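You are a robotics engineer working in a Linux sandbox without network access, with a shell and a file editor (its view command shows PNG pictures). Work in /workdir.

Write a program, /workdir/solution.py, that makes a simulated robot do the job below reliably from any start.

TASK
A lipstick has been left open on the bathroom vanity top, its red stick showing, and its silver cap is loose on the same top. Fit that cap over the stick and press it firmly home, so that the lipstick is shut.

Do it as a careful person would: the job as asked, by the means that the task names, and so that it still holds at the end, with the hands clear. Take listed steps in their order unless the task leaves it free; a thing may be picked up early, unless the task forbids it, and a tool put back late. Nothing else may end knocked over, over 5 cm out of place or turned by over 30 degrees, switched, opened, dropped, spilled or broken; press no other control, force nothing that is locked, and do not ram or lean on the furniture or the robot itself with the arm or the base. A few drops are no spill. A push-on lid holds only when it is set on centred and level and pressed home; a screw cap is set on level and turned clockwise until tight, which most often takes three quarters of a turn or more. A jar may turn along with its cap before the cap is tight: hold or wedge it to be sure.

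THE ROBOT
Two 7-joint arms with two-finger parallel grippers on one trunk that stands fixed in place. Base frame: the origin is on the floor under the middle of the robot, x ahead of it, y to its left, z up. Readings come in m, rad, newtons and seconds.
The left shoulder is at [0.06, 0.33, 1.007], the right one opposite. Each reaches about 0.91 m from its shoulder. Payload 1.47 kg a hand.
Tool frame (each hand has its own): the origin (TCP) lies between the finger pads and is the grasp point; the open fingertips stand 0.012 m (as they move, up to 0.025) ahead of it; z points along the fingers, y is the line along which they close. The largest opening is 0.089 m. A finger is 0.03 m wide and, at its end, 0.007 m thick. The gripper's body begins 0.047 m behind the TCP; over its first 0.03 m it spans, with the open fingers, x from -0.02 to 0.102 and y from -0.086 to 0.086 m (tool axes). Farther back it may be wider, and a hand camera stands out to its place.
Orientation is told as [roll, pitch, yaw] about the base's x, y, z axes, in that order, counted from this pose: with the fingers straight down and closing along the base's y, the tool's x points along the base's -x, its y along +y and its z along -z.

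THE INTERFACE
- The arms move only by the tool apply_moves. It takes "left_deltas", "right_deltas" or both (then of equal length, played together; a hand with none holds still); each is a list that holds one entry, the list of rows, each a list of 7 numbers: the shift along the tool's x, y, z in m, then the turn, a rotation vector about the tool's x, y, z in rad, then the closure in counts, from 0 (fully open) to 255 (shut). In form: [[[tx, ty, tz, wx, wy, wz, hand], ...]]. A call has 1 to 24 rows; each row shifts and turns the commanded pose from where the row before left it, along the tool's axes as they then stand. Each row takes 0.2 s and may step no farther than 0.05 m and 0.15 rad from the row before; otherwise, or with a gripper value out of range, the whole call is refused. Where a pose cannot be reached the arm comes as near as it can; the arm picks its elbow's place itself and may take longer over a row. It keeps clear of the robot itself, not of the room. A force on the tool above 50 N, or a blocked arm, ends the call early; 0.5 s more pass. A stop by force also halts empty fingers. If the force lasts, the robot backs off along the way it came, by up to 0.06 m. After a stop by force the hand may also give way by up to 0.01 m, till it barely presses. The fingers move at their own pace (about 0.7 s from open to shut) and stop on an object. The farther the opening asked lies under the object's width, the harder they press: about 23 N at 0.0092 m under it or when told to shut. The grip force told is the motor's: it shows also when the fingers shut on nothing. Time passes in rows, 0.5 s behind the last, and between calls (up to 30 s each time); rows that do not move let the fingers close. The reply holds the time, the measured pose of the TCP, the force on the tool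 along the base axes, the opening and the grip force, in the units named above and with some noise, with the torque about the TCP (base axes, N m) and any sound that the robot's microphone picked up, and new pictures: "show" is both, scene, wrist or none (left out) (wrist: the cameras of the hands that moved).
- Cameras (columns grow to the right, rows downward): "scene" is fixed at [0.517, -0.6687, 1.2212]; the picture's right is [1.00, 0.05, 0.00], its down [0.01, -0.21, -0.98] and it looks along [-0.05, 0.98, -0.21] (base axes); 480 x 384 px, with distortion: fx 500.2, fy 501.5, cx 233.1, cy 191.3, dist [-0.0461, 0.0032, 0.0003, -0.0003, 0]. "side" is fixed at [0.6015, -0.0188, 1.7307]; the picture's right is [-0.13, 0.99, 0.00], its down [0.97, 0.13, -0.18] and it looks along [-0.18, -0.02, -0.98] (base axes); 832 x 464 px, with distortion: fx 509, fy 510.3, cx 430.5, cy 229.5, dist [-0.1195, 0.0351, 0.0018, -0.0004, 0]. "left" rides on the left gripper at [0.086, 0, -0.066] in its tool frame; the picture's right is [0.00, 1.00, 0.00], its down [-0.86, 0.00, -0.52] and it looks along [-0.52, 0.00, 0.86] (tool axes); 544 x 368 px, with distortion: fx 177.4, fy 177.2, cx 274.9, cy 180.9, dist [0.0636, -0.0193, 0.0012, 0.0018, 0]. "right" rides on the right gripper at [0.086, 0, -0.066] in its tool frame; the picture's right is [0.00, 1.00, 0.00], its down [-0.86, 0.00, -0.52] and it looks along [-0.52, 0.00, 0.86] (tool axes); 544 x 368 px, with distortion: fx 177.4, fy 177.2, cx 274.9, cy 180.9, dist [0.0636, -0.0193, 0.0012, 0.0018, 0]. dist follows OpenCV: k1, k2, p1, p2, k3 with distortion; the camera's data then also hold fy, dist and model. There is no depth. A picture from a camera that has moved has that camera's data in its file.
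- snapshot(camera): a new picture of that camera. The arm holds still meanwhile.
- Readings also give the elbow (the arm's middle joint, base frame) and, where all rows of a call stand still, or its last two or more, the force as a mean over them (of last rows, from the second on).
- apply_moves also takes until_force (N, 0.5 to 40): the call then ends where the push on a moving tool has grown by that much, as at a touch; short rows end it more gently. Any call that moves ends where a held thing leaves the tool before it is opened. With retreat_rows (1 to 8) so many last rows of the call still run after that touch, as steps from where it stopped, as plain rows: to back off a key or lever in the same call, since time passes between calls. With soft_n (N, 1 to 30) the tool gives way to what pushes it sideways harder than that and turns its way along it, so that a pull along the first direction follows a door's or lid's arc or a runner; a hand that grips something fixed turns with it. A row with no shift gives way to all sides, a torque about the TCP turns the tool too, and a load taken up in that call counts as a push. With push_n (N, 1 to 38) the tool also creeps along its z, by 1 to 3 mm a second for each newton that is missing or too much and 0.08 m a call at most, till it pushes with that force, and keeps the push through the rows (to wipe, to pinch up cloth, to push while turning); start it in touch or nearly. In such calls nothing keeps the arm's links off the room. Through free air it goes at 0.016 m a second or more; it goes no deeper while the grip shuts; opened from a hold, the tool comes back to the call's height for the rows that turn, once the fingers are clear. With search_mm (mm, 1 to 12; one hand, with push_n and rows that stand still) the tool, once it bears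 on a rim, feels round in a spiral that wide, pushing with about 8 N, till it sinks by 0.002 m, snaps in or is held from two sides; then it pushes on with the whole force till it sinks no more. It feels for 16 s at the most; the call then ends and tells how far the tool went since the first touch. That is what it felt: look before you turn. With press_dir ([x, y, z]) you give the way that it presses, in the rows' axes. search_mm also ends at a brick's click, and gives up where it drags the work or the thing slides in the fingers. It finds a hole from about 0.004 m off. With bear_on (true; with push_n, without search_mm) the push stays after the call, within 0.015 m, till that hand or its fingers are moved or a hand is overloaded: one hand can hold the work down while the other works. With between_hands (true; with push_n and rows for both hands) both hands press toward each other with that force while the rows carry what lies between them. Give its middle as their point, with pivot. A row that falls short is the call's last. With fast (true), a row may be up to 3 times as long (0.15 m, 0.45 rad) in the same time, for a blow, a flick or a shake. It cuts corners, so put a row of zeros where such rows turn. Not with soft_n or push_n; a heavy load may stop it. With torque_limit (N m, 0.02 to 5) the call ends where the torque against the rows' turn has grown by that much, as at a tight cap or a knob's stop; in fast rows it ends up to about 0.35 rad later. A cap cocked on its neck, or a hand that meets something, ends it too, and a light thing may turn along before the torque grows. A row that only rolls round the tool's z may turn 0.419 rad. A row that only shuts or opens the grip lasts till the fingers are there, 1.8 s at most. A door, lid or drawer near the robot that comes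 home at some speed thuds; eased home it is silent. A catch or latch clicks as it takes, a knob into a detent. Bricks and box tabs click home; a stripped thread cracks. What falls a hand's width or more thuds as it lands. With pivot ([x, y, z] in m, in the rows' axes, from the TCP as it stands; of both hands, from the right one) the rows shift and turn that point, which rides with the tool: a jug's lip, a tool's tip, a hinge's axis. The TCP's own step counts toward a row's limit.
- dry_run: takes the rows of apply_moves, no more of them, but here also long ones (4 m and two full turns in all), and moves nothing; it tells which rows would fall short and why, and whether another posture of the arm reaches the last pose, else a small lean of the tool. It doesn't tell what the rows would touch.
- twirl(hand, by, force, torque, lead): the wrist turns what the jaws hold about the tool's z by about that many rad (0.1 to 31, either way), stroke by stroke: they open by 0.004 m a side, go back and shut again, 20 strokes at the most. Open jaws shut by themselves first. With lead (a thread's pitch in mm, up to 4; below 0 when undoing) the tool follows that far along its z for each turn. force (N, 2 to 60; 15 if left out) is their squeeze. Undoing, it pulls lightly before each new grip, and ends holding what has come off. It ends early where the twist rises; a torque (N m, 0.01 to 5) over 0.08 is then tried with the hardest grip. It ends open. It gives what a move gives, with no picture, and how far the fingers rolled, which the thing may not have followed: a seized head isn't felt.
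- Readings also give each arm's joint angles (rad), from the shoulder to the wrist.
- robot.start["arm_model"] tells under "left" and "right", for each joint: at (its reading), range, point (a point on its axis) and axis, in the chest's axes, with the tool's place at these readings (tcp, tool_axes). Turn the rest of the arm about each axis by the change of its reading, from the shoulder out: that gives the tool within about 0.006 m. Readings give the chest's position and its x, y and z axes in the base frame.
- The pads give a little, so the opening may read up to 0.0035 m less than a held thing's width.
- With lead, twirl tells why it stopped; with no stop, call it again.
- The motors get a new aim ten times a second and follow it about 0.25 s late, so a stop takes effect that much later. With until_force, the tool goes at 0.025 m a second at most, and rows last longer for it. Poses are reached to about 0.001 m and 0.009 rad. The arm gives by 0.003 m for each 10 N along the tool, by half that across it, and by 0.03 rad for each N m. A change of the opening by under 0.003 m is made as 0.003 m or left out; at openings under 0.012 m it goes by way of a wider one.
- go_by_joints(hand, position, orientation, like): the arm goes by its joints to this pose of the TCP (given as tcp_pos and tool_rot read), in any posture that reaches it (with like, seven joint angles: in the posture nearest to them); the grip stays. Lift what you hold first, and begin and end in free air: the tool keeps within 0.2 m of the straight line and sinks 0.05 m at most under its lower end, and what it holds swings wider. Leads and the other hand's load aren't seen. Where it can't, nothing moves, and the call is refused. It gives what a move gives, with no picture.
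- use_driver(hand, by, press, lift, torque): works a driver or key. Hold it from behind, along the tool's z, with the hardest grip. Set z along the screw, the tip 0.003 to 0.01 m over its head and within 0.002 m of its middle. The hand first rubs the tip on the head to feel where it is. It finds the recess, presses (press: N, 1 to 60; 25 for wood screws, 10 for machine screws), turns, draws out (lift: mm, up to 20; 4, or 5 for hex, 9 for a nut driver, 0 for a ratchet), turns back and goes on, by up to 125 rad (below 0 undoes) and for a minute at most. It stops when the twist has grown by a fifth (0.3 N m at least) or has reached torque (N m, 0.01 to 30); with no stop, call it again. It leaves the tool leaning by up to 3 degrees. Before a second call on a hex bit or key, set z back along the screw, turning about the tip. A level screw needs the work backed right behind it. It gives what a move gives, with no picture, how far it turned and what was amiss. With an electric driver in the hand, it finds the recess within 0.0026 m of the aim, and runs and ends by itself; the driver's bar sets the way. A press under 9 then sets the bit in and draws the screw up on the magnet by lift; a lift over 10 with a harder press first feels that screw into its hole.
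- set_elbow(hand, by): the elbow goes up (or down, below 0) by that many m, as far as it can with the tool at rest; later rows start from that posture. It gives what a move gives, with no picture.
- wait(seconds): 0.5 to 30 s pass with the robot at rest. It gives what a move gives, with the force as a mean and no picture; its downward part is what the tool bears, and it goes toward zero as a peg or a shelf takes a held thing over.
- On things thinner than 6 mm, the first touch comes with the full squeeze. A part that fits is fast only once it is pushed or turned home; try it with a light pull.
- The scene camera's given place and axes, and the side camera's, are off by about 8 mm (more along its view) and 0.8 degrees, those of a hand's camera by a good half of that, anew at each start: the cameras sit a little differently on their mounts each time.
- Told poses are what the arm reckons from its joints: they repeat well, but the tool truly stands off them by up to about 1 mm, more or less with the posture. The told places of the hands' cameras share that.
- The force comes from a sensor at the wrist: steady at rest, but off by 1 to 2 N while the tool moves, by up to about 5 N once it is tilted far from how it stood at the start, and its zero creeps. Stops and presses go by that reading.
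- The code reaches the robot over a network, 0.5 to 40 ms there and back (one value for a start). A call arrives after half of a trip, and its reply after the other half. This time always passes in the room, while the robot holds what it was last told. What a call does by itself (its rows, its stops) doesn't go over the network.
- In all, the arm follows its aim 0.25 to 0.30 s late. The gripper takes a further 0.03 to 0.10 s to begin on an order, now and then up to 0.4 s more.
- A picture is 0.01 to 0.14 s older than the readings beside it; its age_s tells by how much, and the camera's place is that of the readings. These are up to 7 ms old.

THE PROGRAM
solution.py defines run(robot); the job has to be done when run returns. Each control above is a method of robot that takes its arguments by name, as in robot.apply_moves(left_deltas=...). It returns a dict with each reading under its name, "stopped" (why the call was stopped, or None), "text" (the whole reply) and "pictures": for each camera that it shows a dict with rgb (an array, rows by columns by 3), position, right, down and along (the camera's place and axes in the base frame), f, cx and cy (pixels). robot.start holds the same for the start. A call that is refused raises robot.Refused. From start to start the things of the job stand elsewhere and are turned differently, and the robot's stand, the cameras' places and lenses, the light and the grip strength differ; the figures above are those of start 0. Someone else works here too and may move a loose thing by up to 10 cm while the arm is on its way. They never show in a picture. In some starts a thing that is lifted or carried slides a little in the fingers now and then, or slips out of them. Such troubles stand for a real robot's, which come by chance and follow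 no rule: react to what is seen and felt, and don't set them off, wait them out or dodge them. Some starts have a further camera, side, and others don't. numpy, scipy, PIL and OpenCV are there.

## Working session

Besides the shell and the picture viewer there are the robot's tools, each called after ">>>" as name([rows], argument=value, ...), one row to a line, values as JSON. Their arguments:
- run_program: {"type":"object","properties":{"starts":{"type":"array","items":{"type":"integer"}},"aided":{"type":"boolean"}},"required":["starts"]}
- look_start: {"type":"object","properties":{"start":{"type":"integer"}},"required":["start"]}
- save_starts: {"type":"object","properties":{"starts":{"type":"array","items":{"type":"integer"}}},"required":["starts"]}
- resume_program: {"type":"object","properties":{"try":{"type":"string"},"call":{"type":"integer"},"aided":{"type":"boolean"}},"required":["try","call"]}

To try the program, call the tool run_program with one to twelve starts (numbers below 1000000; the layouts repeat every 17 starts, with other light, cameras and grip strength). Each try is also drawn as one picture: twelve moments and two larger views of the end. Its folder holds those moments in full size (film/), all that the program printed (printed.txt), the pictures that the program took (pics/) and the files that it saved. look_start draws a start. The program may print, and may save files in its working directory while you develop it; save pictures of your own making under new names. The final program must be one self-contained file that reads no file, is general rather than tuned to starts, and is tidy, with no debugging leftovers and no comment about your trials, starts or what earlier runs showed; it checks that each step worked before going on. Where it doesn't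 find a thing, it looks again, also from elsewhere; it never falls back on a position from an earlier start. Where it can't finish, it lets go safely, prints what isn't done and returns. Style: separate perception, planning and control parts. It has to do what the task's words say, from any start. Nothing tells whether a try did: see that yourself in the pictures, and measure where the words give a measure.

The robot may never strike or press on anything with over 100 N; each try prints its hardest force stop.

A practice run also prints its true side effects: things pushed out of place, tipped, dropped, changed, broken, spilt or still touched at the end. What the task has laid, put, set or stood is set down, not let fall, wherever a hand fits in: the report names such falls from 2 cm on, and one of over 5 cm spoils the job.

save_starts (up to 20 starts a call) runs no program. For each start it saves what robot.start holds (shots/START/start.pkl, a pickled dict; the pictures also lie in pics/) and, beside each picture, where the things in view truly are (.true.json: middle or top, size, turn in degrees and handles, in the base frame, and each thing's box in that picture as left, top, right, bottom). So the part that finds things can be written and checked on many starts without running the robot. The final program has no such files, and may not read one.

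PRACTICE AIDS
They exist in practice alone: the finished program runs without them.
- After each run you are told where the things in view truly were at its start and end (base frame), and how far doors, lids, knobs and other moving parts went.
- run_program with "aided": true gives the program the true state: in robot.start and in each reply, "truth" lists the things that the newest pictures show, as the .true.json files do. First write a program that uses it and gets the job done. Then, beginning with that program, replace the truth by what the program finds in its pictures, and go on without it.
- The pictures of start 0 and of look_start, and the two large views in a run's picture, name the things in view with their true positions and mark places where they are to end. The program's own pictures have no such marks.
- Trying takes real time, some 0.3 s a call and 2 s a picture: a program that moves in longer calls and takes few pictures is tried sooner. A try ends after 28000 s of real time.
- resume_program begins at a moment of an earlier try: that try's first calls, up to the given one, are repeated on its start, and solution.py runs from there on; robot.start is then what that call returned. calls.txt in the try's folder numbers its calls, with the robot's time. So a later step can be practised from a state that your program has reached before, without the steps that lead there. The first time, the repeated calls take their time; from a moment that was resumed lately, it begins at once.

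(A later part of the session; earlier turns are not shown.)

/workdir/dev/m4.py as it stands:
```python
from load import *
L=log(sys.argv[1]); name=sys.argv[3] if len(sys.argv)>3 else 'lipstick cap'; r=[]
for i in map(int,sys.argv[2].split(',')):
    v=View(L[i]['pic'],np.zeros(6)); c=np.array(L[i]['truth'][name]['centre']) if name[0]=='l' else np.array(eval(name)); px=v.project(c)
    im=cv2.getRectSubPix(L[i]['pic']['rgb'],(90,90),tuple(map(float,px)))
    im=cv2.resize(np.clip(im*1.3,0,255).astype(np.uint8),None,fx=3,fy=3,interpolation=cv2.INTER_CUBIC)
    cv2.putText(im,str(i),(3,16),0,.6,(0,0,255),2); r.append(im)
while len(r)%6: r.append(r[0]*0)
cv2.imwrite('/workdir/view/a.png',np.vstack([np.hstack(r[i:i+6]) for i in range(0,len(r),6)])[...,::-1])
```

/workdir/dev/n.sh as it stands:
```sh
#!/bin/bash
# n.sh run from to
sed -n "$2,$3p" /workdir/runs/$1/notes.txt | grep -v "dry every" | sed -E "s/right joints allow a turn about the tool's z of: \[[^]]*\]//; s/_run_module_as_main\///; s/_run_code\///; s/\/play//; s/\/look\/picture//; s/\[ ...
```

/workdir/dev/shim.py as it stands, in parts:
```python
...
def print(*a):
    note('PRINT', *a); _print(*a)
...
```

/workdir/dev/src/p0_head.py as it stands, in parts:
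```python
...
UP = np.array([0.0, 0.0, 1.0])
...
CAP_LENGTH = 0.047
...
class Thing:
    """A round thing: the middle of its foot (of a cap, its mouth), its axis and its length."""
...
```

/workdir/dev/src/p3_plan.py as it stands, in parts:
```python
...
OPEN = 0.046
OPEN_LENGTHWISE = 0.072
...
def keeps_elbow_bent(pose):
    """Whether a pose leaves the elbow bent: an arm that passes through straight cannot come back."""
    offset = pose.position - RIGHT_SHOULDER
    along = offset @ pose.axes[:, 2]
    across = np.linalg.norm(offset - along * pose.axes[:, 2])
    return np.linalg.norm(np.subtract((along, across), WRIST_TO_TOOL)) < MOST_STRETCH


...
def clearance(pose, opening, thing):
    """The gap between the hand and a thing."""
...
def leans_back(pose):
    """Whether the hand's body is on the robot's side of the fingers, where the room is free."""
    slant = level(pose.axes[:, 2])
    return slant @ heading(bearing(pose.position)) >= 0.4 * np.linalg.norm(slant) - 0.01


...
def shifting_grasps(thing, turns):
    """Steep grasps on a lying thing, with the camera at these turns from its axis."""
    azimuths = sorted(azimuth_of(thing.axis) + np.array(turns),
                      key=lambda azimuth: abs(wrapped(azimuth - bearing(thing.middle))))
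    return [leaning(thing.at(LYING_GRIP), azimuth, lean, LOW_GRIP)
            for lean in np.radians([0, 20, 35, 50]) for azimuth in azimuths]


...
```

>>> run_program(starts=[0,1,2,3,4,5,6,7], aided=true)

```text
start 0: the program ran to its end; ended at 1001 s after 441 calls; force stops 0; side effects: lipstick red/cap tipped; picture: runs/014_start0/film.png
truly, at the start (base frame, m): lipstick middle [0.668, 0.058, 0.893], turned -74.0 degrees; vanity light switch middle [0.706, 0.233, 1.196], turned to -0.0 degrees (shut 0.0, open 44.0); lipstick cap middle [0.58, -0.09, 0.883], turned -90.0 degrees; exhaust fan switch middle [0.754, 0.233, 1.196], turned to -0.0 degrees (shut 0.0, open 44.0)
truly, at the end (base frame, m): lipstick middle [0.668, 0.058, 0.893], turned -74.0 degrees; lipstick cap middle [0.693, 0.015, 0.871], turned -148.0 degrees; left tip-out tray middle [0.473, -0.273, 0.717], turned to -0.0 degrees (shut 0.0, open 40.0); vanity light switch middle [0.706, 0.233, 1.196], turned to -0.0 degrees (shut 0.0, open 44.0)
truly, parts that move: vanity light switch turns from 0 (shut) to 44 (open) degrees: -0 at the start, -0 to -0 on the way, -0 at the end; exhaust fan switch turns from 0 (shut) to 44 (open) degrees: -0 at the start, -0 to -0 on the way, -0 at the end; left tip-out tray turns from 0 (shut) to 40 (open) degrees: -0 at the start, -0 to -0 on the way, -0 at the end; left vanity drawer slides from 0 (shut) to 328 (open) mm: 0 at the start, 0 to 0 on the way, 0 at the end; basin stopper slides from 0 (shut) to 15 (open) mm: 0 at the start, 0 to 0 on the way, 0 at the end
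drop offset 0.012 5.0
{'ick': ([0.668, 0.058, 0.893], 0), 'cap': ([0.693, 0.015, 0.871], 90)}
Setback: what the fingers held has slipped out.
Setback: the hand has no way to what lies there.
Setback: the hand has no way to what lies there.
Setback: the hand has no way to what lies there.
Setback: the hand has no way to what lies there.
Setback: the hand has no way to what lies there.
Setback: the hand has no way to what lies there.
Setback: the hand has no way to what lies there.
Setback: the hand has no way to what lies there.
Setback: the hand has no way to what lies there.
Setback: the hand has no way to what lies there.
Setback: the hand has no way to what lies there.
Setback: the hand has no way to what lies there.
Setback: the hand has no way to what lies there.
Setback: the hand has no way to what lies there.
Setback: the hand has no way to what lies there.
Not done: the lipstick is not shut.
pics 146 t 1001.0 real 1590

start 1: the program ran to its end; ended at 155 s after 106 calls; force stops 0; side effects: none; picture: runs/014_start1/film.png
truly, at the start (base frame, m): lipstick middle [0.643, 0.064, 0.893], turned -170.0 degrees; lipstick cap middle [0.58, -0.04, 0.883], turned -90.0 degrees; vanity light switch middle [0.706, 0.283, 1.196], turned to -0.0 degrees (shut 0.0, open 44.0); left tip-out tray middle [0.473, -0.223, 0.717], turned to -0.0 degrees (shut 0.0, open 40.0); exhaust fan switch middle [0.754, 0.283, 1.196], turned to -0.0 degrees (shut 0.0, open 44.0)
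truly, at the end (base frame, m): lipstick middle [0.643, 0.064, 0.893], turned -170.0 degrees; lipstick cap middle [0.643, 0.064, 0.91], turned -86.0 degrees; left tip-out tray middle [0.473, -0.223, 0.717], turned to -0.0 degrees (shut 0.0, open 40.0); vanity light switch middle [0.706, 0.283, 1.196], turned to -0.0 degrees (shut 0.0, open 44.0)
truly, parts that move: vanity light switch turns from 0 (shut) to 44 (open) degrees: -0 at the start, -0 to -0 on the way, -0 at the end; left tip-out tray turns from 0 (shut) to 40 (open) degrees: -0 at the start, -0 to -0 on the way, -0 at the end; exhaust fan switch turns from 0 (shut) to 44 (open) degrees: -0 at the start, -0 to -0 on the way, -0 at the end; hand soap bottle pump slides from 0 (shut) to 8 (open) mm: -0 at the start, -0 to -0 on the way, -0 at the end; left vanity drawer slides from 0 (shut) to 328 (open) mm: 0 at the start, 0 to 0 on the way, 0 at the end; basin stopper slides from 0 (shut) to 15 (open) mm: 0 at the start, 0 to 0 on the way, 0 at the end
drop offset 0.0 2.8
{'ick': ([0.643, 0.064, 0.893], 0), 'cap': ([0.643, 0.064, 0.911], 0)}
Setback: what the fingers held has slipped out.
Done: the cap is on the lipstick and pressed home.
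pics 26 t 155.0 real 254

start 2: the program ran to its end; ended at 358 s after 200 calls; force stops 0; side effects: none; picture: runs/014_start2/film.png
truly, at the start (base frame, m): lipstick middle [0.735, -0.018, 0.893], turned -86.0 degrees; lipstick cap middle [0.58, -0.04, 0.883], turned -90.0 degrees; vanity light switch middle [0.706, 0.283, 1.196], turned to -0.0 degrees (shut 0.0, open 44.0); left tip-out tray middle [0.473, -0.223, 0.717], turned to -0.0 degrees (shut 0.0, open 40.0); exhaust fan switch middle [0.754, 0.283, 1.196], turned to -0.0 degrees (shut 0.0, open 44.0)
truly, at the end (base frame, m): lipstick middle [0.734, -0.018, 0.893], turned -87.0 degrees; lipstick cap middle [0.734, -0.018, 0.91], turned -71.0 degrees; left tip-out tray middle [0.473, -0.223, 0.717], turned to -0.0 degrees (shut 0.0, open 40.0); vanity light switch middle [0.706, 0.283, 1.196], turned to -0.0 degrees (shut 0.0, open 44.0)
truly, parts that move: vanity light switch turns from 0 (shut) to 44 (open) degrees: -0 at the start, -0 to -0 on the way, -0 at the end; left tip-out tray turns from 0 (shut) to 40 (open) degrees: -0 at the start, -0 to -0 on the way, -0 at the end; exhaust fan switch turns from 0 (shut) to 44 (open) degrees: -0 at the start, -0 to -0 on the way, -0 at the end; hand soap bottle pump slides from 0 (shut) to 8 (open) mm: -0 at the start, -0 to -0 on the way, -0 at the end; left vanity drawer slides from 0 (shut) to 328 (open) mm: 0 at the start, 0 to 0 on the way, 0 at the end; basin stopper slides from 0 (shut) to 15 (open) mm: 0 at the start, 0 to 0 on the way, 0 at the end; faucet lever turns from 0 (shut) to 25 (open) degrees: -0 at the start, -0 to -0 on the way, -0 at the end; faucet temperature collar turns from -45 (shut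) to 45 (open) degrees: 0 at the start, 0 to 0 on the way, 0 at the end
drop offset 0.02 2.8
{'ick': ([0.735, -0.018, 0.893], 0), 'cap': ([0.633, 0.032, 0.871], 90)}
Setback: what the fingers held has slipped out.
Done: the cap is on the lipstick and pressed home.
pics 46 t 358.0 real 599

start 3: the program ran to its end; ended at 619 s after 315 calls; force stops 0; side effects: none; picture: runs/014_start3/film.png
truly, at the start (base frame, m): lipstick middle [0.734, 0.032, 0.893], turned 173.0 degrees; lipstick cap middle [0.58, -0.09, 0.883], turned -90.0 degrees; vanity light switch middle [0.706, 0.233, 1.196], turned to -0.0 degrees (shut 0.0, open 44.0); exhaust fan switch middle [0.754, 0.233, 1.196], turned to -0.0 degrees (shut 0.0, open 44.0)
truly, at the end (base frame, m): lipstick middle [0.734, 0.032, 0.893], turned 173.0 degrees; lipstick cap middle [0.734, 0.032, 0.91], turned 141.0 degrees; left tip-out tray middle [0.473, -0.273, 0.717], turned to -0.0 degrees (shut 0.0, open 40.0); vanity light switch middle [0.706, 0.233, 1.196], turned to -0.0 degrees (shut 0.0, open 44.0)
truly, parts that move: vanity light switch turns from 0 (shut) to 44 (open) degrees: -0 at the start, -0 to -0 on the way, -0 at the end; exhaust fan switch turns from 0 (shut) to 44 (open) degrees: -0 at the start, -0 to -0 on the way, -0 at the end; left tip-out tray turns from 0 (shut) to 40 (open) degrees: -0 at the start, -0 to -0 on the way, -0 at the end; hand soap bottle pump slides from 0 (shut) to 8 (open) mm: -0 at the start, -0 to -0 on the way, -0 at the end; left vanity drawer slides from 0 (shut) to 328 (open) mm: 0 at the start, 0 to 0 on the way, 0 at the end; basin stopper slides from 0 (shut) to 15 (open) mm: 0 at the start, 0 to 0 on the way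, 0 at the end
Setback: a move was stopped (stopped in row 3 (right hand): the held thing left the tool; the commanded pose is now the measured one).
Setback: a move was stopped (stopped in row 3 (right hand): the held thing left the tool; the commanded pose is now the measured one).
Setback: a move was stopped (stopped in row 4 (right hand): the held thing left the tool; the commanded pose is now the measured one).
drop offset 0.0 5.3
{'ick': ([0.734, 0.032, 0.893], 0), 'cap': ([0.734, 0.032, 0.911], 0)}
Setback: what the fingers held has slipped out.
Done: the cap is on the lipstick and pressed home.
pics 78 t 618.7 real 1071

start 4: the program ran to its end; ended at 954 s after 460 calls; force stops 0; side effects: lipstick red/cap tipped; lipstick red was pushed out of place; picture: runs/014_start4/film.png
truly, at the start (base frame, m): lipstick middle [0.572, 0.002, 0.893], turned 14.0 degrees; vanity light switch middle [0.706, 0.233, 1.196], turned to -0.0 degrees (shut 0.0, open 44.0); lipstick cap middle [0.58, -0.09, 0.883], turned -90.0 degrees
truly, at the end (base frame, m): lipstick middle [0.595, 0.042, 0.87], turned -30.0 degrees; lipstick cap middle [0.608, 0.081, 0.87], turned -11.0 degrees; left tip-out tray middle [0.473, -0.273, 0.717], turned to -0.0 degrees (shut 0.0, open 40.0); vanity light switch middle [0.706, 0.233, 1.196], turned to -0.0 degrees (shut 0.0, open 44.0)
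truly, parts that move: vanity light switch turns from 0 (shut) to 44 (open) degrees: -0 at the start, -0 to -0 on the way, -0 at the end; left tip-out tray turns from 0 (shut) to 40 (open) degrees: -0 at the start, -0 to -0 on the way, -0 at the end; left vanity drawer slides from 0 (shut) to 328 (open) mm: 0 at the start, 0 to 0 on the way, 0 at the end; hand soap bottle pump slides from 0 (shut) to 8 (open) mm: -0 at the start, -0 to -0 on the way, -0 at the end; basin stopper slides from 0 (shut) to 15 (open) mm: 0 at the start, 0 to 0 on the way, 0 at the end
drop offset 0.008 1.6
{'ick': ([0.572, 0.002, 0.893], 0), 'cap': ([0.578, 0.015, 0.934], 39)}
Setback: what the fingers held has slipped out.
Setback: the fingertips missed the cap.
Setback: the open lipstick is nowhere to be seen.
Setback: the open lipstick is nowhere to be seen.
Setback: the open lipstick is nowhere to be seen.
Setback: the open lipstick is nowhere to be seen.
Setback: the open lipstick is nowhere to be seen.
Setback: the open lipstick is nowhere to be seen.
Setback: the open lipstick is nowhere to be seen.
Setback: the fingertips missed the cap.
Setback: the open lipstick is nowhere to be seen.
Setback: the open lipstick is nowhere to be seen.
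Setback: the open lipstick is nowhere to be seen.
Setback: the open lipstick is nowhere to be seen.
Setback: the open lipstick is nowhere to be seen.
Setback: the open lipstick is nowhere to be seen.
Not done: the lipstick is not shut.
pics 143 t 954.4 real 1512

start 5: the program ran to its end; ended at 619 s after 393 calls; force stops 0; side effects: none; picture: runs/014_start5/film.png
truly, at the start (base frame, m): lipstick middle [0.613, 0.077, 0.893], turned 136.0 degrees; vanity light switch middle [0.706, 0.283, 1.196], turned to -0.0 degrees (shut 0.0, open 44.0); lipstick cap middle [0.58, -0.04, 0.883], turned -90.0 degrees; exhaust fan switch middle [0.754, 0.283, 1.196], turned to -0.0 degrees (shut 0.0, open 44.0)
truly, at the end (base frame, m): lipstick middle [0.611, 0.077, 0.893], turned -96.0 degrees; lipstick cap middle [0.611, 0.077, 0.91], turned -87.0 degrees; left tip-out tray middle [0.473, -0.223, 0.717], turned to -0.0 degrees (shut 0.0, open 40.0); vanity light switch middle [0.706, 0.283, 1.196], turned to -0.0 degrees (shut 0.0, open 44.0)
truly, parts that move: vanity light switch turns from 0 (shut) to 44 (open) degrees: -0 at the start, -0 to -0 on the way, -0 at the end; exhaust fan switch turns from 0 (shut) to 44 (open) degrees: -0 at the start, -0 to -0 on the way, -0 at the end; left tip-out tray turns from 0 (shut) to 40 (open) degrees: -0 at the start, -0 to -0 on the way, -0 at the end; left vanity drawer slides from 0 (shut) to 328 (open) mm: 0 at the start, 0 to 0 on the way, 0 at the end; basin stopper slides from 0 (shut) to 15 (open) mm: 0 at the start, 0 to 0 on the way, 0 at the end
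drop offset 0.008 5.3
{'ick': ([0.613, 0.077, 0.893], 0), 'cap': ([0.621, 0.067, 0.948], 8)}
Setback: the cap does not go over the stick.
Setback: the open lipstick is nowhere to be seen.
Setback: the open lipstick is nowhere to be seen.
Setback: the open lipstick is nowhere to be seen.
Done: the cap is on the lipstick and pressed home.
pics 88 t 619.5 real 1157

start 6: the program ran to its end; ended at 328 s after 201 calls; force stops 0; side effects: none; picture: runs/014_start6/film.png
truly, at the start (base frame, m): lipstick middle [0.554, 0.026, 0.893], turned -27.0 degrees; vanity light switch middle [0.706, 0.283, 1.196], turned to -0.0 degrees (shut 0.0, open 44.0); lipstick cap middle [0.58, -0.04, 0.883], turned -90.0 degrees; exhaust fan switch middle [0.754, 0.283, 1.196], turned to -0.0 degrees (shut 0.0, open 44.0); left tip-out tray middle [0.473, -0.223, 0.717], turned to -0.0 degrees (shut 0.0, open 40.0)
truly, at the end (base frame, m): lipstick middle [0.554, 0.025, 0.893], turned -27.0 degrees; lipstick cap middle [0.554, 0.025, 0.91], turned -5.0 degrees; left tip-out tray middle [0.473, -0.223, 0.717], turned to -0.0 degrees (shut 0.0, open 40.0); vanity light switch middle [0.706, 0.283, 1.196], turned to -0.0 degrees (shut 0.0, open 44.0)
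truly, parts that move: vanity light switch turns from 0 (shut) to 44 (open) degrees: -0 at the start, -0 to -0 on the way, -0 at the end; exhaust fan switch turns from 0 (shut) to 44 (open) degrees: -0 at the start, -0 to -0 on the way, -0 at the end; left tip-out tray turns from 0 (shut) to 40 (open) degrees: -0 at the start, -0 to -0 on the way, -0 at the end; left vanity drawer slides from 0 (shut) to 328 (open) mm: 0 at the start, 0 to 0 on the way, 0 at the end; hand soap bottle pump slides from 0 (shut) to 8 (open) mm: -0 at the start, -0 to -0 on the way, -0 at the end; basin stopper slides from 0 (shut) to 15 (open) mm: 0 at the start, 0 to 0 on the way, 0 at the end
drop offset 0.02 2.9
{'ick': ([0.554, 0.026, 0.893], 0), 'cap': ([0.508, -0.007, 0.871], 90)}
Setback: what the fingers held has slipped out.
Done: the cap is on the lipstick and pressed home.
pics 47 t 327.6 real 560

start 7: the program ran to its end; ended at 477 s after 252 calls; force stops 0; side effects: none; picture: runs/014_start7/film.png
truly, at the start (base frame, m): lipstick middle [0.729, 0.04, 0.893], turned -179.0 degrees; vanity light switch middle [0.706, 0.283, 1.196], turned to -0.0 degrees (shut 0.0, open 44.0); lipstick cap middle [0.58, -0.04, 0.883], turned -90.0 degrees; exhaust fan switch middle [0.754, 0.283, 1.196], turned to -0.0 degrees (shut 0.0, open 44.0)
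truly, at the end (base frame, m): lipstick middle [0.729, 0.04, 0.893], turned -180.0 degrees; left tip-out tray middle [0.473, -0.223, 0.717], turned to -0.0 degrees (shut 0.0, open 40.0); lipstick cap middle [0.729, 0.04, 0.91], turned 30.0 degrees; vanity light switch middle [0.706, 0.283, 1.196], turned to -0.0 degrees (shut 0.0, open 44.0)
truly, parts that move: vanity light switch turns from 0 (shut) to 44 (open) degrees: -0 at the start, -0 to -0 on the way, -0 at the end; exhaust fan switch turns from 0 (shut) to 44 (open) degrees: -0 at the start, -0 to -0 on the way, -0 at the end; left tip-out tray turns from 0 (shut) to 40 (open) degrees: -0 at the start, -0 to -0 on the way, -0 at the end; hand soap bottle pump slides from 0 (shut) to 8 (open) mm: -0 at the start, -0 to -0 on the way, -0 at the end; left vanity drawer slides from 0 (shut) to 328 (open) mm: 0 at the start, 0 to 0 on the way, 0 at the end; basin stopper slides from 0 (shut) to 15 (open) mm: 0 at the start, 0 to 0 on the way, 0 at the end
drop offset 0.02 4.6
{'ick': ([0.729, 0.04, 0.893], 0), 'cap': ([0.607, 0.049, 0.871], 90)}
Setback: what the fingers held has slipped out.
Done: the cap is on the lipstick and pressed home.
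pics 58 t 476.9 real 830
```

```bash
cd /workdir/dev; grep -n "PRINT" ../runs/014_start0/notes.txt | head -5; L=$(grep -n "PRINT Setback: the hand has no way" ../runs/014_start0/notes.txt | head -1 | cut -d: -f1); ./n.sh 014_start0 $((L-40)) $L 230
```

```text
129:PRINT Setback: what the fingers held has slipped out.
192:PRINT Setback: the hand has no way to what lies there.
242:PRINT Setback: the hand has no way to what lies there.
288:PRINT Setback: the hand has no way to what lies there.
336:PRINT Setback: the hand has no way to what lies there.
= fit_shifted T[669.07  58.57 859.03]^ s0.94 w-0.39
= fit_shifted T[642.75  32.73 859.03]^ s0.27 w2.70
= find_stick T[669.07  58.57 859.03]^
   155.7 find_cap/pairs/look_past_lipstick/move [ 461.     0.5 1098.9] [0.002, 0.611, -2.84] el [ 0.03 -0.33  1.3 ] F [-0.68, -0.23, 0.15] op 0.0889 0.0
  pic 29 find_cap/pairs/look_past_lipstick ('ick', [0.668, 0.058, 0.893], 0) ('cap', [0.693, 0.015, 0.871], 90)
= fit_shifted T[668.69  57.58 859.03]^ s0.94 w-0.48
= find_stick T[668.69  57.58 859.03]^
= fit_shifted T[668.13   0.52 859.03]^ s0.24 w1.08
= fit_cap T[714.76   0.67 869.53][-615.66  788.01    0.  ] s0.55 w0.00
= fit_shifted T[656.46  40.39 859.03]^ s-0.05 w0.91
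= fit_cap T[714.43   0.51 869.53][-615.66  788.01    0.  ] s0.55 w0.00
= fit_shifted T[656.14  40.25 859.03]^ s-0.06 w0.79
= fit_cap T[714.74  -0.99 869.53][-615.66  788.01    0.  ] s0.54 w0.00
= fit_shifted T[649.    22.39 859.03]^ s-0.08 w-0.32
= fit_cap T[715.71  -0.16 869.53][-615.66  788.01    0.  ] s0.55 w0.00
= fit_shifted T[656.32  40.38 859.03]^ s-0.05 w0.89
= fit_cap T[715.04   0.73 869.53][-615.66  788.01    0.  ] s0.54 w0.00
= likely_caps ([699.96  19.03 869.53], [700.29  19.19 869.53], [701.24  18.36 869.53], [700.27  17.53 869.53], [700.57  19.24 869.53])
   167.0 find_cap/inspect_cap/look_past_lipstick/move [664.2  -0.8 974.2] [0.0, 0.525, -2.643] el [ 0.21 -0.27  1.25] F [-0.34, -0.41, -0.09] op 0.0889 0.0
  pic 30 find_cap/inspect_cap/look_past_lipstick ('ick', [0.668, 0.058, 0.893], 0) ('cap', [0.693, 0.015, 0.871], 90)
= fit_shifted T[667.53  56.89 859.03]^ s0.94 w-0.88
= find_stick T[667.53  56.89 859.03]^
   169.6 find_cap/inspect_cap/look_past_lipstick/move [695.6  27.9 974. ] [0.0, 0.525, -2.643] el [ 0.24 -0.25  1.23] F [-0.47, -0.2, 0.05] op 0.0889 0.0
  pic 31 find_cap/inspect_cap/look_past_lipstick ('ick', [0.668, 0.058, 0.893], 0) ('cap', [0.693, 0.015, 0.871], 90)
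= fit_shifted T[667.69  57.26 859.03]^ s0.92 w-0.42
= find_stick T[667.69  57.26 859.03]^
   171.4 find_cap/inspect_cap/look_past_lipstick/move [704.4  10.2 973.6] [-0.004, 0.516, -2.646] el [ 0.24 -0.25  1.23] F [-0.79, -0.49, -0.18] op 0.0889 0.1
  pic 32 find_cap/inspect_cap/look_past_lipstick ('ick', [0.668, 0.058, 0.893], 0) ('cap', [0.693, 0.015, 0.871], 90)
= fit_shifted T[667.88  56.81 859.03]^ s0.94 w-0.58
= find_stick T[667.88  56.81 859.03]^
= fit_shifted T[693.14  27.1  859.03]^ s0.35 w0.07
= fit_cap T[709.1   -0.45 869.53][-559.19  829.04    0.  ] s0.81 w0.00
   178.5 find_mouth/move [591.6 105.6 978.4] [0.003, 0.562, -2.45] el [ 0.2  -0.25  1.26] F [-0.62, -0.77, -0.03] op 0.0889 0.1
  pic 33 find_mouth ('ick', [0.668, 0.058, 0.893], 0) ('cap', [0.693, 0.015, 0.871], 90)
= end_darkness 0.6816548407077789
PRINT Setback: the hand has no way to what lies there.
```

```bash
cd /workdir/dev; L=$(grep -n "PRINT Setback: what the" ../runs/014_start4/notes.txt | head -1 | cut -d: -f1); ./n.sh 014_start4 $((L)) $((L+90)) 190 | grep -v "/step\|press/step"
```

```text
PRINT Setback: what the fingers held has slipped out.
   100.1 find_cap_on_lipstick/move [538.  -21.3 974.2] [0.005, 0.522, -2.564] el [ 0.1  -0.28  1.3 ] F [0.2, -0.24, -0.52] op 0.0887 0.0
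  pic 20 find_cap_on_lipstick ('ick', [0.595, 0.042, 0.87], 90) ('cap', [0.608, 0.081, 0.87], 90)
   102.7 find_cap_on_lipstick/move [566.2   8.8 973.2] [-0.005, 0.52, -2.576] el [ 0.11 -0.23  1.28] F [0.29, -0.14, -0.41] op 0.0887 0.0
  pic 21 find_cap_on_lipstick ('ick', [0.595, 0.042, 0.87], 90) ('cap', [0.608, 0.081, 0.87], 90)
   104.4 find_cap_on_lipstick/move [576.9  -8.2 974.2] [0.0, 0.527, -2.566] el [ 0.11 -0.23  1.28] F [0.47, -0.26, -0.59] op 0.0887 0.1
  pic 22 find_cap_on_lipstick ('ick', [0.595, 0.042, 0.87], 90) ('cap', [0.608, 0.081, 0.87], 90)
= fit_shifted T[578.28   7.17 858.58]^ s0.27 w2.00
= fit_shifted T[594.9   40.08 858.58]^ s0.41 w-1.87
= find_stick None
= fit_shifted T[583.97  21.71 858.58]^ s0.32 w-0.61
= fit_shifted T[602.86  51.35 858.58]^ s0.36 w-0.78
= find_stick None
= fit_shifted T[584.96  16.32 858.58]^ s0.68 w-2.55
= fit_shifted T[605.2   43.63 858.58]^ s0.70 w-3.16
= find_stick None
= fit_shifted T[590.57  19.9  884.58]^ s0.46 w-0.52
= fit_shifted T[578.65  11.25 904.28]^ s0.01 w-0.58
   106.9 press_on_top/travel/move [591.4  20.3 973. ] [0.002, 0.525, -2.559] el [ 0.12 -0.2   1.27] F [0.49, -0.18, -0.44] op 0.0 21.9
   108.0 press_on_top/move [591.7  20.6 968.6] [0.002, 0.525, -2.559] el [ 0.13 -0.2   1.27] F [0.28, -0.25, -0.44] op 0.0 22.2
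PRINT Setback: the fingertips missed the cap.
   119.9 find_cap_on_lipstick/rise/move [591.2  20.5 973.7] [0.0, 0.525, -2.559] el [ 0.12 -0.2   1.27] F [0.59, -0.11, -0.55] op 0.0 21.6
   123.5 find_cap_on_lipstick/move [538.8 -21.3 973.8] [0.002, 0.52, -2.567] el [ 0.1  -0.28  1.3 ] F [0.18, -0.11, -0.48] op 0.0887 0.0
  pic 23 find_cap_on_lipstick ('ick', [0.595, 0.042, 0.87], 90) ('cap', [0.608, 0.081, 0.87], 90)
   126.1 find_cap_on_lipstick/move [565.8   8.6 972.6] [-0.009, 0.525, -2.571] el [ 0.11 -0.23  1.28] F [0.27, -0.04, -0.25] op 0.0887 0.0
  pic 24 find_cap_on_lipstick ('ick', [0.595, 0.042, 0.87], 90) ('cap', [0.608, 0.081, 0.87], 90)
   127.8 find_cap_on_lipstick/move [577.1  -7.4 975.3] [0.0, 0.527, -2.566] el [ 0.11 -0.23  1.28] F [0.37, -0.05, -0.5] op 0.0887 0.1
  pic 25 find_cap_on_lipstick ('ick', [0.595, 0.042, 0.87], 90) ('cap', [0.608, 0.081, 0.87], 90)
= fit_shifted T[577.17   6.34 858.58]^ s0.25 w3.26
= fit_shifted T[594.56  39.68 858.58]^ s0.41 w-1.57
= find_stick None
= fit_shifted T[581.86  20.37 858.58]^ s0.65 w-3.19
= fit_shifted T[602.88  50.97 858.58]^ s0.39 w-1.19
= find_stick None
= fit_shifted T[584.98  16.02 858.58]^ s0.65 w-2.79
= fit_shifted T[604.59  47.88 858.58]^ s0.42 w-1.36
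= find_stick None
= fit_shifted T[590.73  20.43 884.58]^ s0.33 w-0.67
= fit_shifted T[592.36  18.02 904.28]^ s0.32 w-1.03
   138.6 locate_lipstick_from/first_of/pairs/move [ 429.4 -149.8 1099.9] [0.003, 0.611, -2.841] el [ 0.02 -0.51  1.24] F [0.15, -0.17, -0.52] op 0.0887 0.1
  pic 26 find_lipstick/locate_lipstick_from/first_of/pairs ('ick', [0.595, 0.042, 0.87], 90) ('cap', [0.608, 0.081, 0.87], 90)
   145.6 locate_lipstick_from/first_of/pairs/move [ 460.4    0.3 1099.7] [0.003, 0.611, -2.841] el [ 0.08 -0.38  1.3 ] F [0.3, -0.28, -0.53] op 0.0887 0.0
  pic 27 find_lipstick/locate_lipstick_from/first_of/pairs ('ick', [0.595, 0.042, 0.87], 90) ('cap', [0.608, 0.081, 0.87], 90)
= fit_shifted T[603.54  55.93 869.08][-499.73 -866.18    0.  ] s0.22 w2.69
= fit_shifted T[573.09   3.57 869.08][499.73 866.18   0.  ] s0.26 w0.63
= locate_lipstick None
   152.2 locate_lipstick_from/first_of/pairs/move [ 559.3  -99.9 1099.6] [0.003, 0.611, -2.841] el [ 0.09 -0.38  1.3 ] F [0.32, 0.03, -0.57] op 0.0887 0.0
  pic 28 find_lipstick/locate_lipstick_from/first_of/pairs ('ick', [0.595, 0.042, 0.87], 90) ('cap', [0.608, 0.081, 0.87], 90)
= fit_shifted T[603.85  56.4  869.08][-485.84 -874.05    0.  ] s0.26 w2.14
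= fit_shifted T[580.81  14.33 869.08][485.84 874.05   0.  ] s0.29 w-0.34
= locate_lipstick None
= fit_shifted T[603.81  56.14 869.08][-492.64 -870.23    0.  ] s0.23 w2.69
= fit_shifted T[580.9   15.83 869.08][492.64 870.23   0.  ] s0.32 w-0.26
= locate_lipstick None
   159.6 locate_lipstick_from/first_of/pairs/move [ 419.6  -30.9 1121. ] [-0.003, 0.262, -2.842] el [ 0.09 -0.38  1.3 ] F [0.03, -0.01, -0.41] op 0.0887 0.0
  pic 29 find_lipstick/locate_lipstick_from/first_of/pairs ('ick', [0.595, 0.042, 0.87], 90) ('cap', [0.608, 0.081, 0.87], 90)
= fit_shifted T[602.77  56.   869.08][-480.57 -876.95    0.  ] s0.25 w2.77
= fit_shifted T[580.59  14.12 869.08][480.57 876.95   0.  ] s0.30 w-0.37
= locate_lipstick None
= locate_lipstick None
= fit_shifted T[602.22  55.07 869.08][-496.02 -868.31    0.  ] s0.23 w3.64
= fit_shifted T[579.72  14.45 869.08][496.02 868.31   0.  ] s0.26 w-0.35
= locate_lipstick None
   166.7 locate_lipstick_from/first_of/pairs/move [ 440.3 -179.8 1119.5] [-0.003, 0.26, -2.842] el [ 0.06 -0.47  1.27] F [0.01, 0.04, -0.3] op 0.0887 0.0
  pic 30 find_lipstick/locate_lipstick_from/first_of/pairs ('ick', [0.595, 0.042, 0.87], 90) ('cap', [0.608, 0.081, 0.87], 90)
= fit_shifted T[601.94  56.21 869.08][-471.31 -881.97    0.  ] s0.22 w3.30
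= fit_shifted T[580.46  13.97 869.08][471.31 881.97   0.  ] s0.25 w-0.38
= locate_lipstick None
= fit_shifted T[602.9   57.14 869.08][-466.21 -884.67    0.  ] s0.21 w2.52
= fit_shifted T[582.14  16.09 869.08][466.21 884.67   0.  ] s0.29 w-0.18
```

```bash
cd /workdir/dev; python m4.py 014_start4 20,21,22,26,27,28 lipstick; cp ../view/a.png ../view/b.png; python m4.py 014_start0 30,31,32,33 "lipstick cap"; python - <<'EOF'
import cv2,numpy as np
cv2.imwrite('/workdir/view/a.png',np.vstack([cv2.imread('/workdir/view/b.png'),cv2.imread('/workdir/view/a.png')]))
EOF
grep -n "PRINT\|  pic" ../runs/014_start5/notes.txt | cut -c1-150 | sed -n 14,50p
```

```text
78:  pic 13 find_cap/inspect_cap/look_past_lipstick ('ick', [0.613, 0.077, 0.893], 0) ('cap', [0.58, -0.04, 0.883], 0)
86:  pic 14 pick_up ('ick', [0.613, 0.077, 0.893], 0) ('cap', [0.58, -0.04, 0.883], 0)
90:  pic 15 pick_up ('ick', [0.613, 0.077, 0.893], 0) ('cap', [0.58, -0.041, 0.884], 0)
95:  pic 16 put_on/line_up ('ick', [0.613, 0.077, 0.893], 0) ('cap', [0.581, 0.054, 0.959], 0)
102:  pic 17 put_on/line_up ('ick', [0.613, 0.077, 0.893], 0) ('cap', [0.593, 0.061, 0.959], 0)
105:  pic 18 put_on/line_up/has_slid ('ick', [0.613, 0.077, 0.893], 0) ('cap', [0.614, 0.077, 0.959], 0)
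110:  pic 19 put_on/_slide_on ('ick', [0.613, 0.077, 0.893], 0) ('cap', [0.621, 0.067, 0.948], 8)
115:  pic 20 put_on/line_up ('ick', [0.568, 0.06, 0.87], 90) ('cap', [0.582, 0.053, 0.947], 1)
125:  pic 21 put_on/line_up ('ick', [0.568, 0.06, 0.87], 90) ('cap', [0.492, -0.011, 0.959], 1)
131:  pic 22 put_on/line_up ('ick', [0.568, 0.06, 0.87], 90) ('cap', [0.513, 0.02, 0.958], 1)
140:  pic 23 put_on/line_up ('ick', [0.568, 0.06, 0.87], 90) ('cap', [0.516, 0.026, 0.959], 0)
148:  pic 24 put_on/line_up ('ick', [0.568, 0.06, 0.87], 90) ('cap', [0.529, 0.036, 0.958], 0)
152:  pic 25 put_on/line_up ('ick', [0.568, 0.06, 0.87], 90) ('cap', [0.517, 0.028, 0.958], 0)
160:  pic 26 put_on/line_up ('ick', [0.568, 0.06, 0.87], 90) ('cap', [0.529, 0.037, 0.958], 0)
163:  pic 27 put_on/line_up/has_slid ('ick', [0.568, 0.06, 0.87], 90) ('cap', [0.549, 0.053, 0.958], 0)
199:  pic 28 put_on/line_up ('ick', [0.568, 0.06, 0.87], 90) ('cap', [0.518, 0.029, 0.959], 0)
207:  pic 29 put_on/line_up ('ick', [0.568, 0.06, 0.87], 90) ('cap', [0.529, 0.036, 0.958], 0)
210:  pic 30 put_on/line_up/has_slid ('ick', [0.568, 0.06, 0.87], 90) ('cap', [0.549, 0.054, 0.959], 0)
244:PRINT Setback: the cap does not go over the stick.
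253:  pic 31 find_cap_on_lipstick ('ick', [0.567, 0.06, 0.87], 90) ('cap', [0.581, -0.04, 0.883], 0)
256:  pic 32 find_cap_on_lipstick ('ick', [0.567, 0.06, 0.87], 90) ('cap', [0.581, -0.04, 0.883], 0)
259:  pic 33 find_cap_on_lipstick ('ick', [0.567, 0.06, 0.87], 90) ('cap', [0.581, -0.04, 0.883], 0)
265:  pic 34 find_lipstick/locate_lipstick_from/first_of/pairs ('ick', [0.567, 0.06, 0.87], 90) ('cap', [0.581, -0.04, 0.883], 0)
268:  pic 35 find_lipstick/locate_lipstick_from/first_of/pairs ('ick', [0.567, 0.06, 0.87], 90) ('cap', [0.581, -0.04, 0.883], 0)
274:  pic 36 find_cap/pairs/look_past_lipstick ('ick', [0.567, 0.06, 0.87], 90) ('cap', [0.581, -0.04, 0.883], 0)
277:  pic 37 find_cap/pairs/look_past_lipstick ('ick', [0.567, 0.06, 0.87], 90) ('cap', [0.581, -0.04, 0.883], 0)
291:  pic 38 find_cap/inspect_cap/look_past_lipstick ('ick', [0.567, 0.06, 0.87], 90) ('cap', [0.581, -0.04, 0.883], 0)
294:  pic 39 find_cap/inspect_cap/look_past_lipstick ('ick', [0.567, 0.06, 0.87], 90) ('cap', [0.581, -0.04, 0.883], 0)
297:  pic 40 find_cap/inspect_cap/look_past_lipstick ('ick', [0.567, 0.06, 0.87], 90) ('cap', [0.581, -0.04, 0.883], 0)
302:  pic 41 inspect_lipstick/locate_lipstick_from/first_of/pairs ('ick', [0.567, 0.06, 0.87], 90) ('cap', [0.581, -0.04, 0.883], 0)
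305:  pic 42 inspect_lipstick/locate_lipstick_from/first_of/pairs ('ick', [0.567, 0.06, 0.87], 90) ('cap', [0.581, -0.04, 0.883], 0)
309:  pic 43 inspect_lipstick/locate_lipstick_from/first_of/pairs ('ick', [0.567, 0.06, 0.87], 90) ('cap', [0.581, -0.04, 0.883], 0)
312:PRINT Setback: the open lipstick is nowhere to be seen.
315:  pic 44 find_lipstick/locate_lipstick_from/first_of/pairs ('ick', [0.567, 0.06, 0.87], 90) ('cap', [0.581, -0.04, 0.883], 0)
318:  pic 45 find_lipstick/locate_lipstick_from/first_of/pairs ('ick', [0.567, 0.06, 0.87], 90) ('cap', [0.581, -0.04, 0.883], 0)
324:  pic 46 find_cap/pairs/look_past_lipstick ('ick', [0.567, 0.06, 0.87], 90) ('cap', [0.581, -0.04, 0.883], 0)
327:  pic 47 find_cap/pairs/look_past_lipstick ('ick', [0.567, 0.06, 0.87], 90) ('cap', [0.581, -0.04, 0.883], 0)
```

View /workdir/view/a.png

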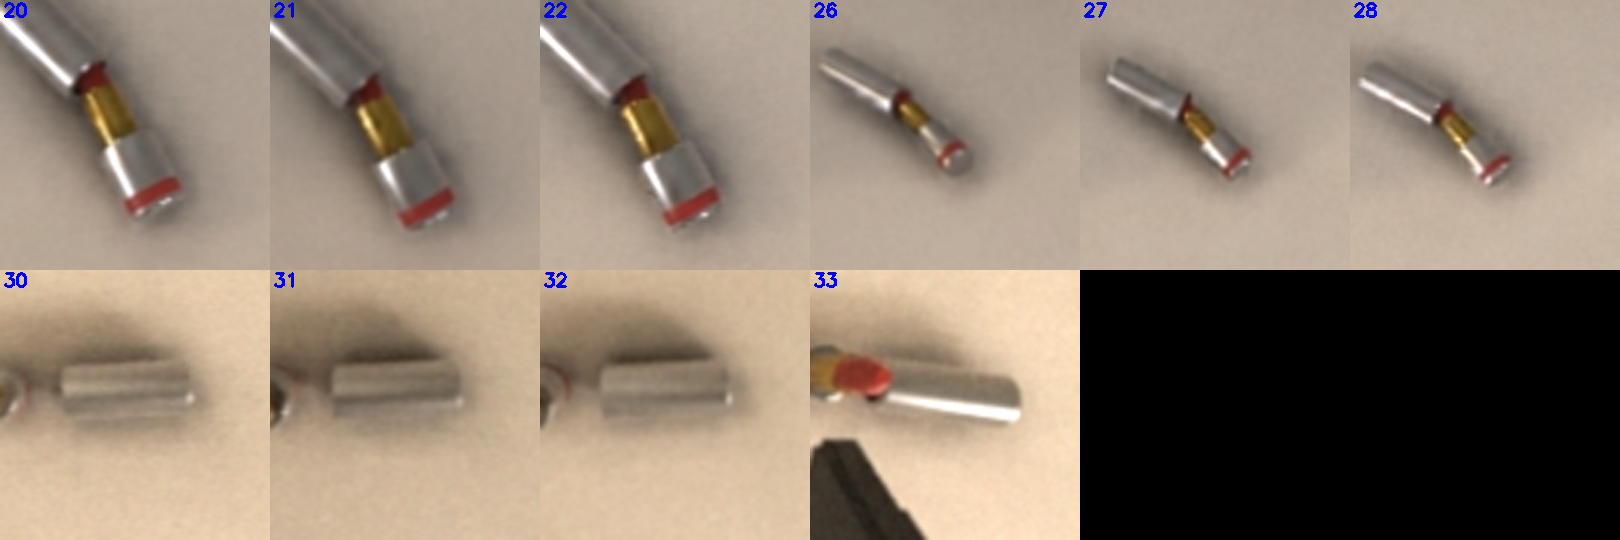

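```bash
cd /workdir/dev; python m4.py 014_start5 34,35,38,41,42,43 lipstick; ./n.sh 014_start5 262 312 170 | grep "^=" | grep -v fit_cap; cat > t11.py <<'EOF'
from load import *
cap=Thing(np.array([.7091,-.0005,.8695]),np.array([-.559,.829,0]),CAP_LENGTH); lip=Thing(np.array([.668,.057,.859]),UP,.066)
for turns,op in (((0,np.pi),OPEN),((np.pi/2,-np.pi/2),OPEN_LENGTHWISE)):
    for g in shifting_grasps(cap,turns): print(turns[0],g.axes[:,2],leans_back(g),keeps_elbow_bent(g),round(clearance(g,op,lip),4))
EOF
python t11.py; grep -h -A14 "pic .* find_cap.*_lipstick (" ../runs/01[24]_*/notes.txt | grep "fit_shifted T.* 88[0-9]\.\|fit_shifted T.* 90[0-9]\." | awk '{print $(NF-2),$(NF-1)}' | tr '\n' ' '
```

```text
= find_stick T[549.1   52.3  859.11]^
= fit_shifted T[600.31  66.61 869.61][-959.6  -281.36    0.  ] s0.87 w-0.32
= fit_shifted T[553.8   54.39 869.61][959.6  281.36   0.  ] s0.28 w0.35
= locate_lipstick T[600.31  66.61 869.61][-959.6  -281.36    0.  ]
= fit_shifted T[581.45 -39.9  859.11]^ s0.44 w-0.19
= fit_shifted T[ 670.98 -256.24  859.11]^ s-0.01 w-1.37
= fit_shifted T[574.55  69.43 859.11]^ s0.25 w0.14
= fit_shifted T[574.52  69.41 859.11]^ s0.25 w0.15
= fit_shifted T[574.54  69.42 859.11]^ s0.25 w0.14
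= likely_caps ([581.45 -39.9  882.61])
= fit_shifted T[580.62 -40.16 859.11]^ s0.93 w-0.30
= locate_lipstick None
= locate_lipstick None
= locate_lipstick None
0 [ 0.  0. -1.] True False 0.0272
0 [ 0.  0. -1.] True False -0.0025
0 [ 0.19 -0.28 -0.94] False False 0.0053
0 [-0.19  0.28 -0.94] False False 0.0115
0 [ 0.32 -0.48 -0.82] False False -0.0105
0 [-0.32  0.48 -0.82] False False 0.0125
0 [ 0.43 -0.64 -0.64] False False -0.0105
0 [-0.43  0.64 -0.64] False False 0.0152
1.5707963267948966 [ 0.  0. -1.] True False -0.0105
1.5707963267948966 [ 0.  0. -1.] True False -0.0105
1.5707963267948966 [ 0.28  0.19 -0.94] True True -0.0105
1.5707963267948966 [-0.28 -0.19 -0.94] False False -0.0105
1.5707963267948966 [ 0.48  0.32 -0.82] True True -0.0105
1.5707963267948966 [-0.48 -0.32 -0.82] False False -0.0105
1.5707963267948966 [ 0.64  0.43 -0.64] True True -0.0105
1.5707963267948966 [-0.64 -0.43 -0.64] False False -0.0105
1000.] s0.93 1000.] s0.77 1000.] s0.96 1000.] s0.42 1000.] s0.98 1000.] s0.50 1000.] s0.97 1000.] s0.79 1000.] s0.97 1000.] s0.48 1000.] s0.46 1000.] s0.01 1000.] s0.33 1000.] s0.32 1000.] s0.42 1000.] s0.30 1000.] s0.36 1000.] s0.01 1000.] s0.41 1000.] s0.02 1000.] s0.40 1000.] s0.03 1000.] s0.35 1000.] s0.07 1000.] s0.33 1000.] s0.02 1000.] s0.45 1000.] s-0.02 1000.] s0.32 1000.] s-0.01 1000.] s0.35 1000.] s-0.03 1000.] s0.37 1000.] s0.02 1000.] s0.41 1000.] s0.04 1000.] s0.43 1000.] s0.41 1000.] s0.15 1000.] s0.03 1000.] s0.96 1000.] s0.58 1000.] s0.97 1000.] s0.85 1000.] s0.92 1000.] s0.44 
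```

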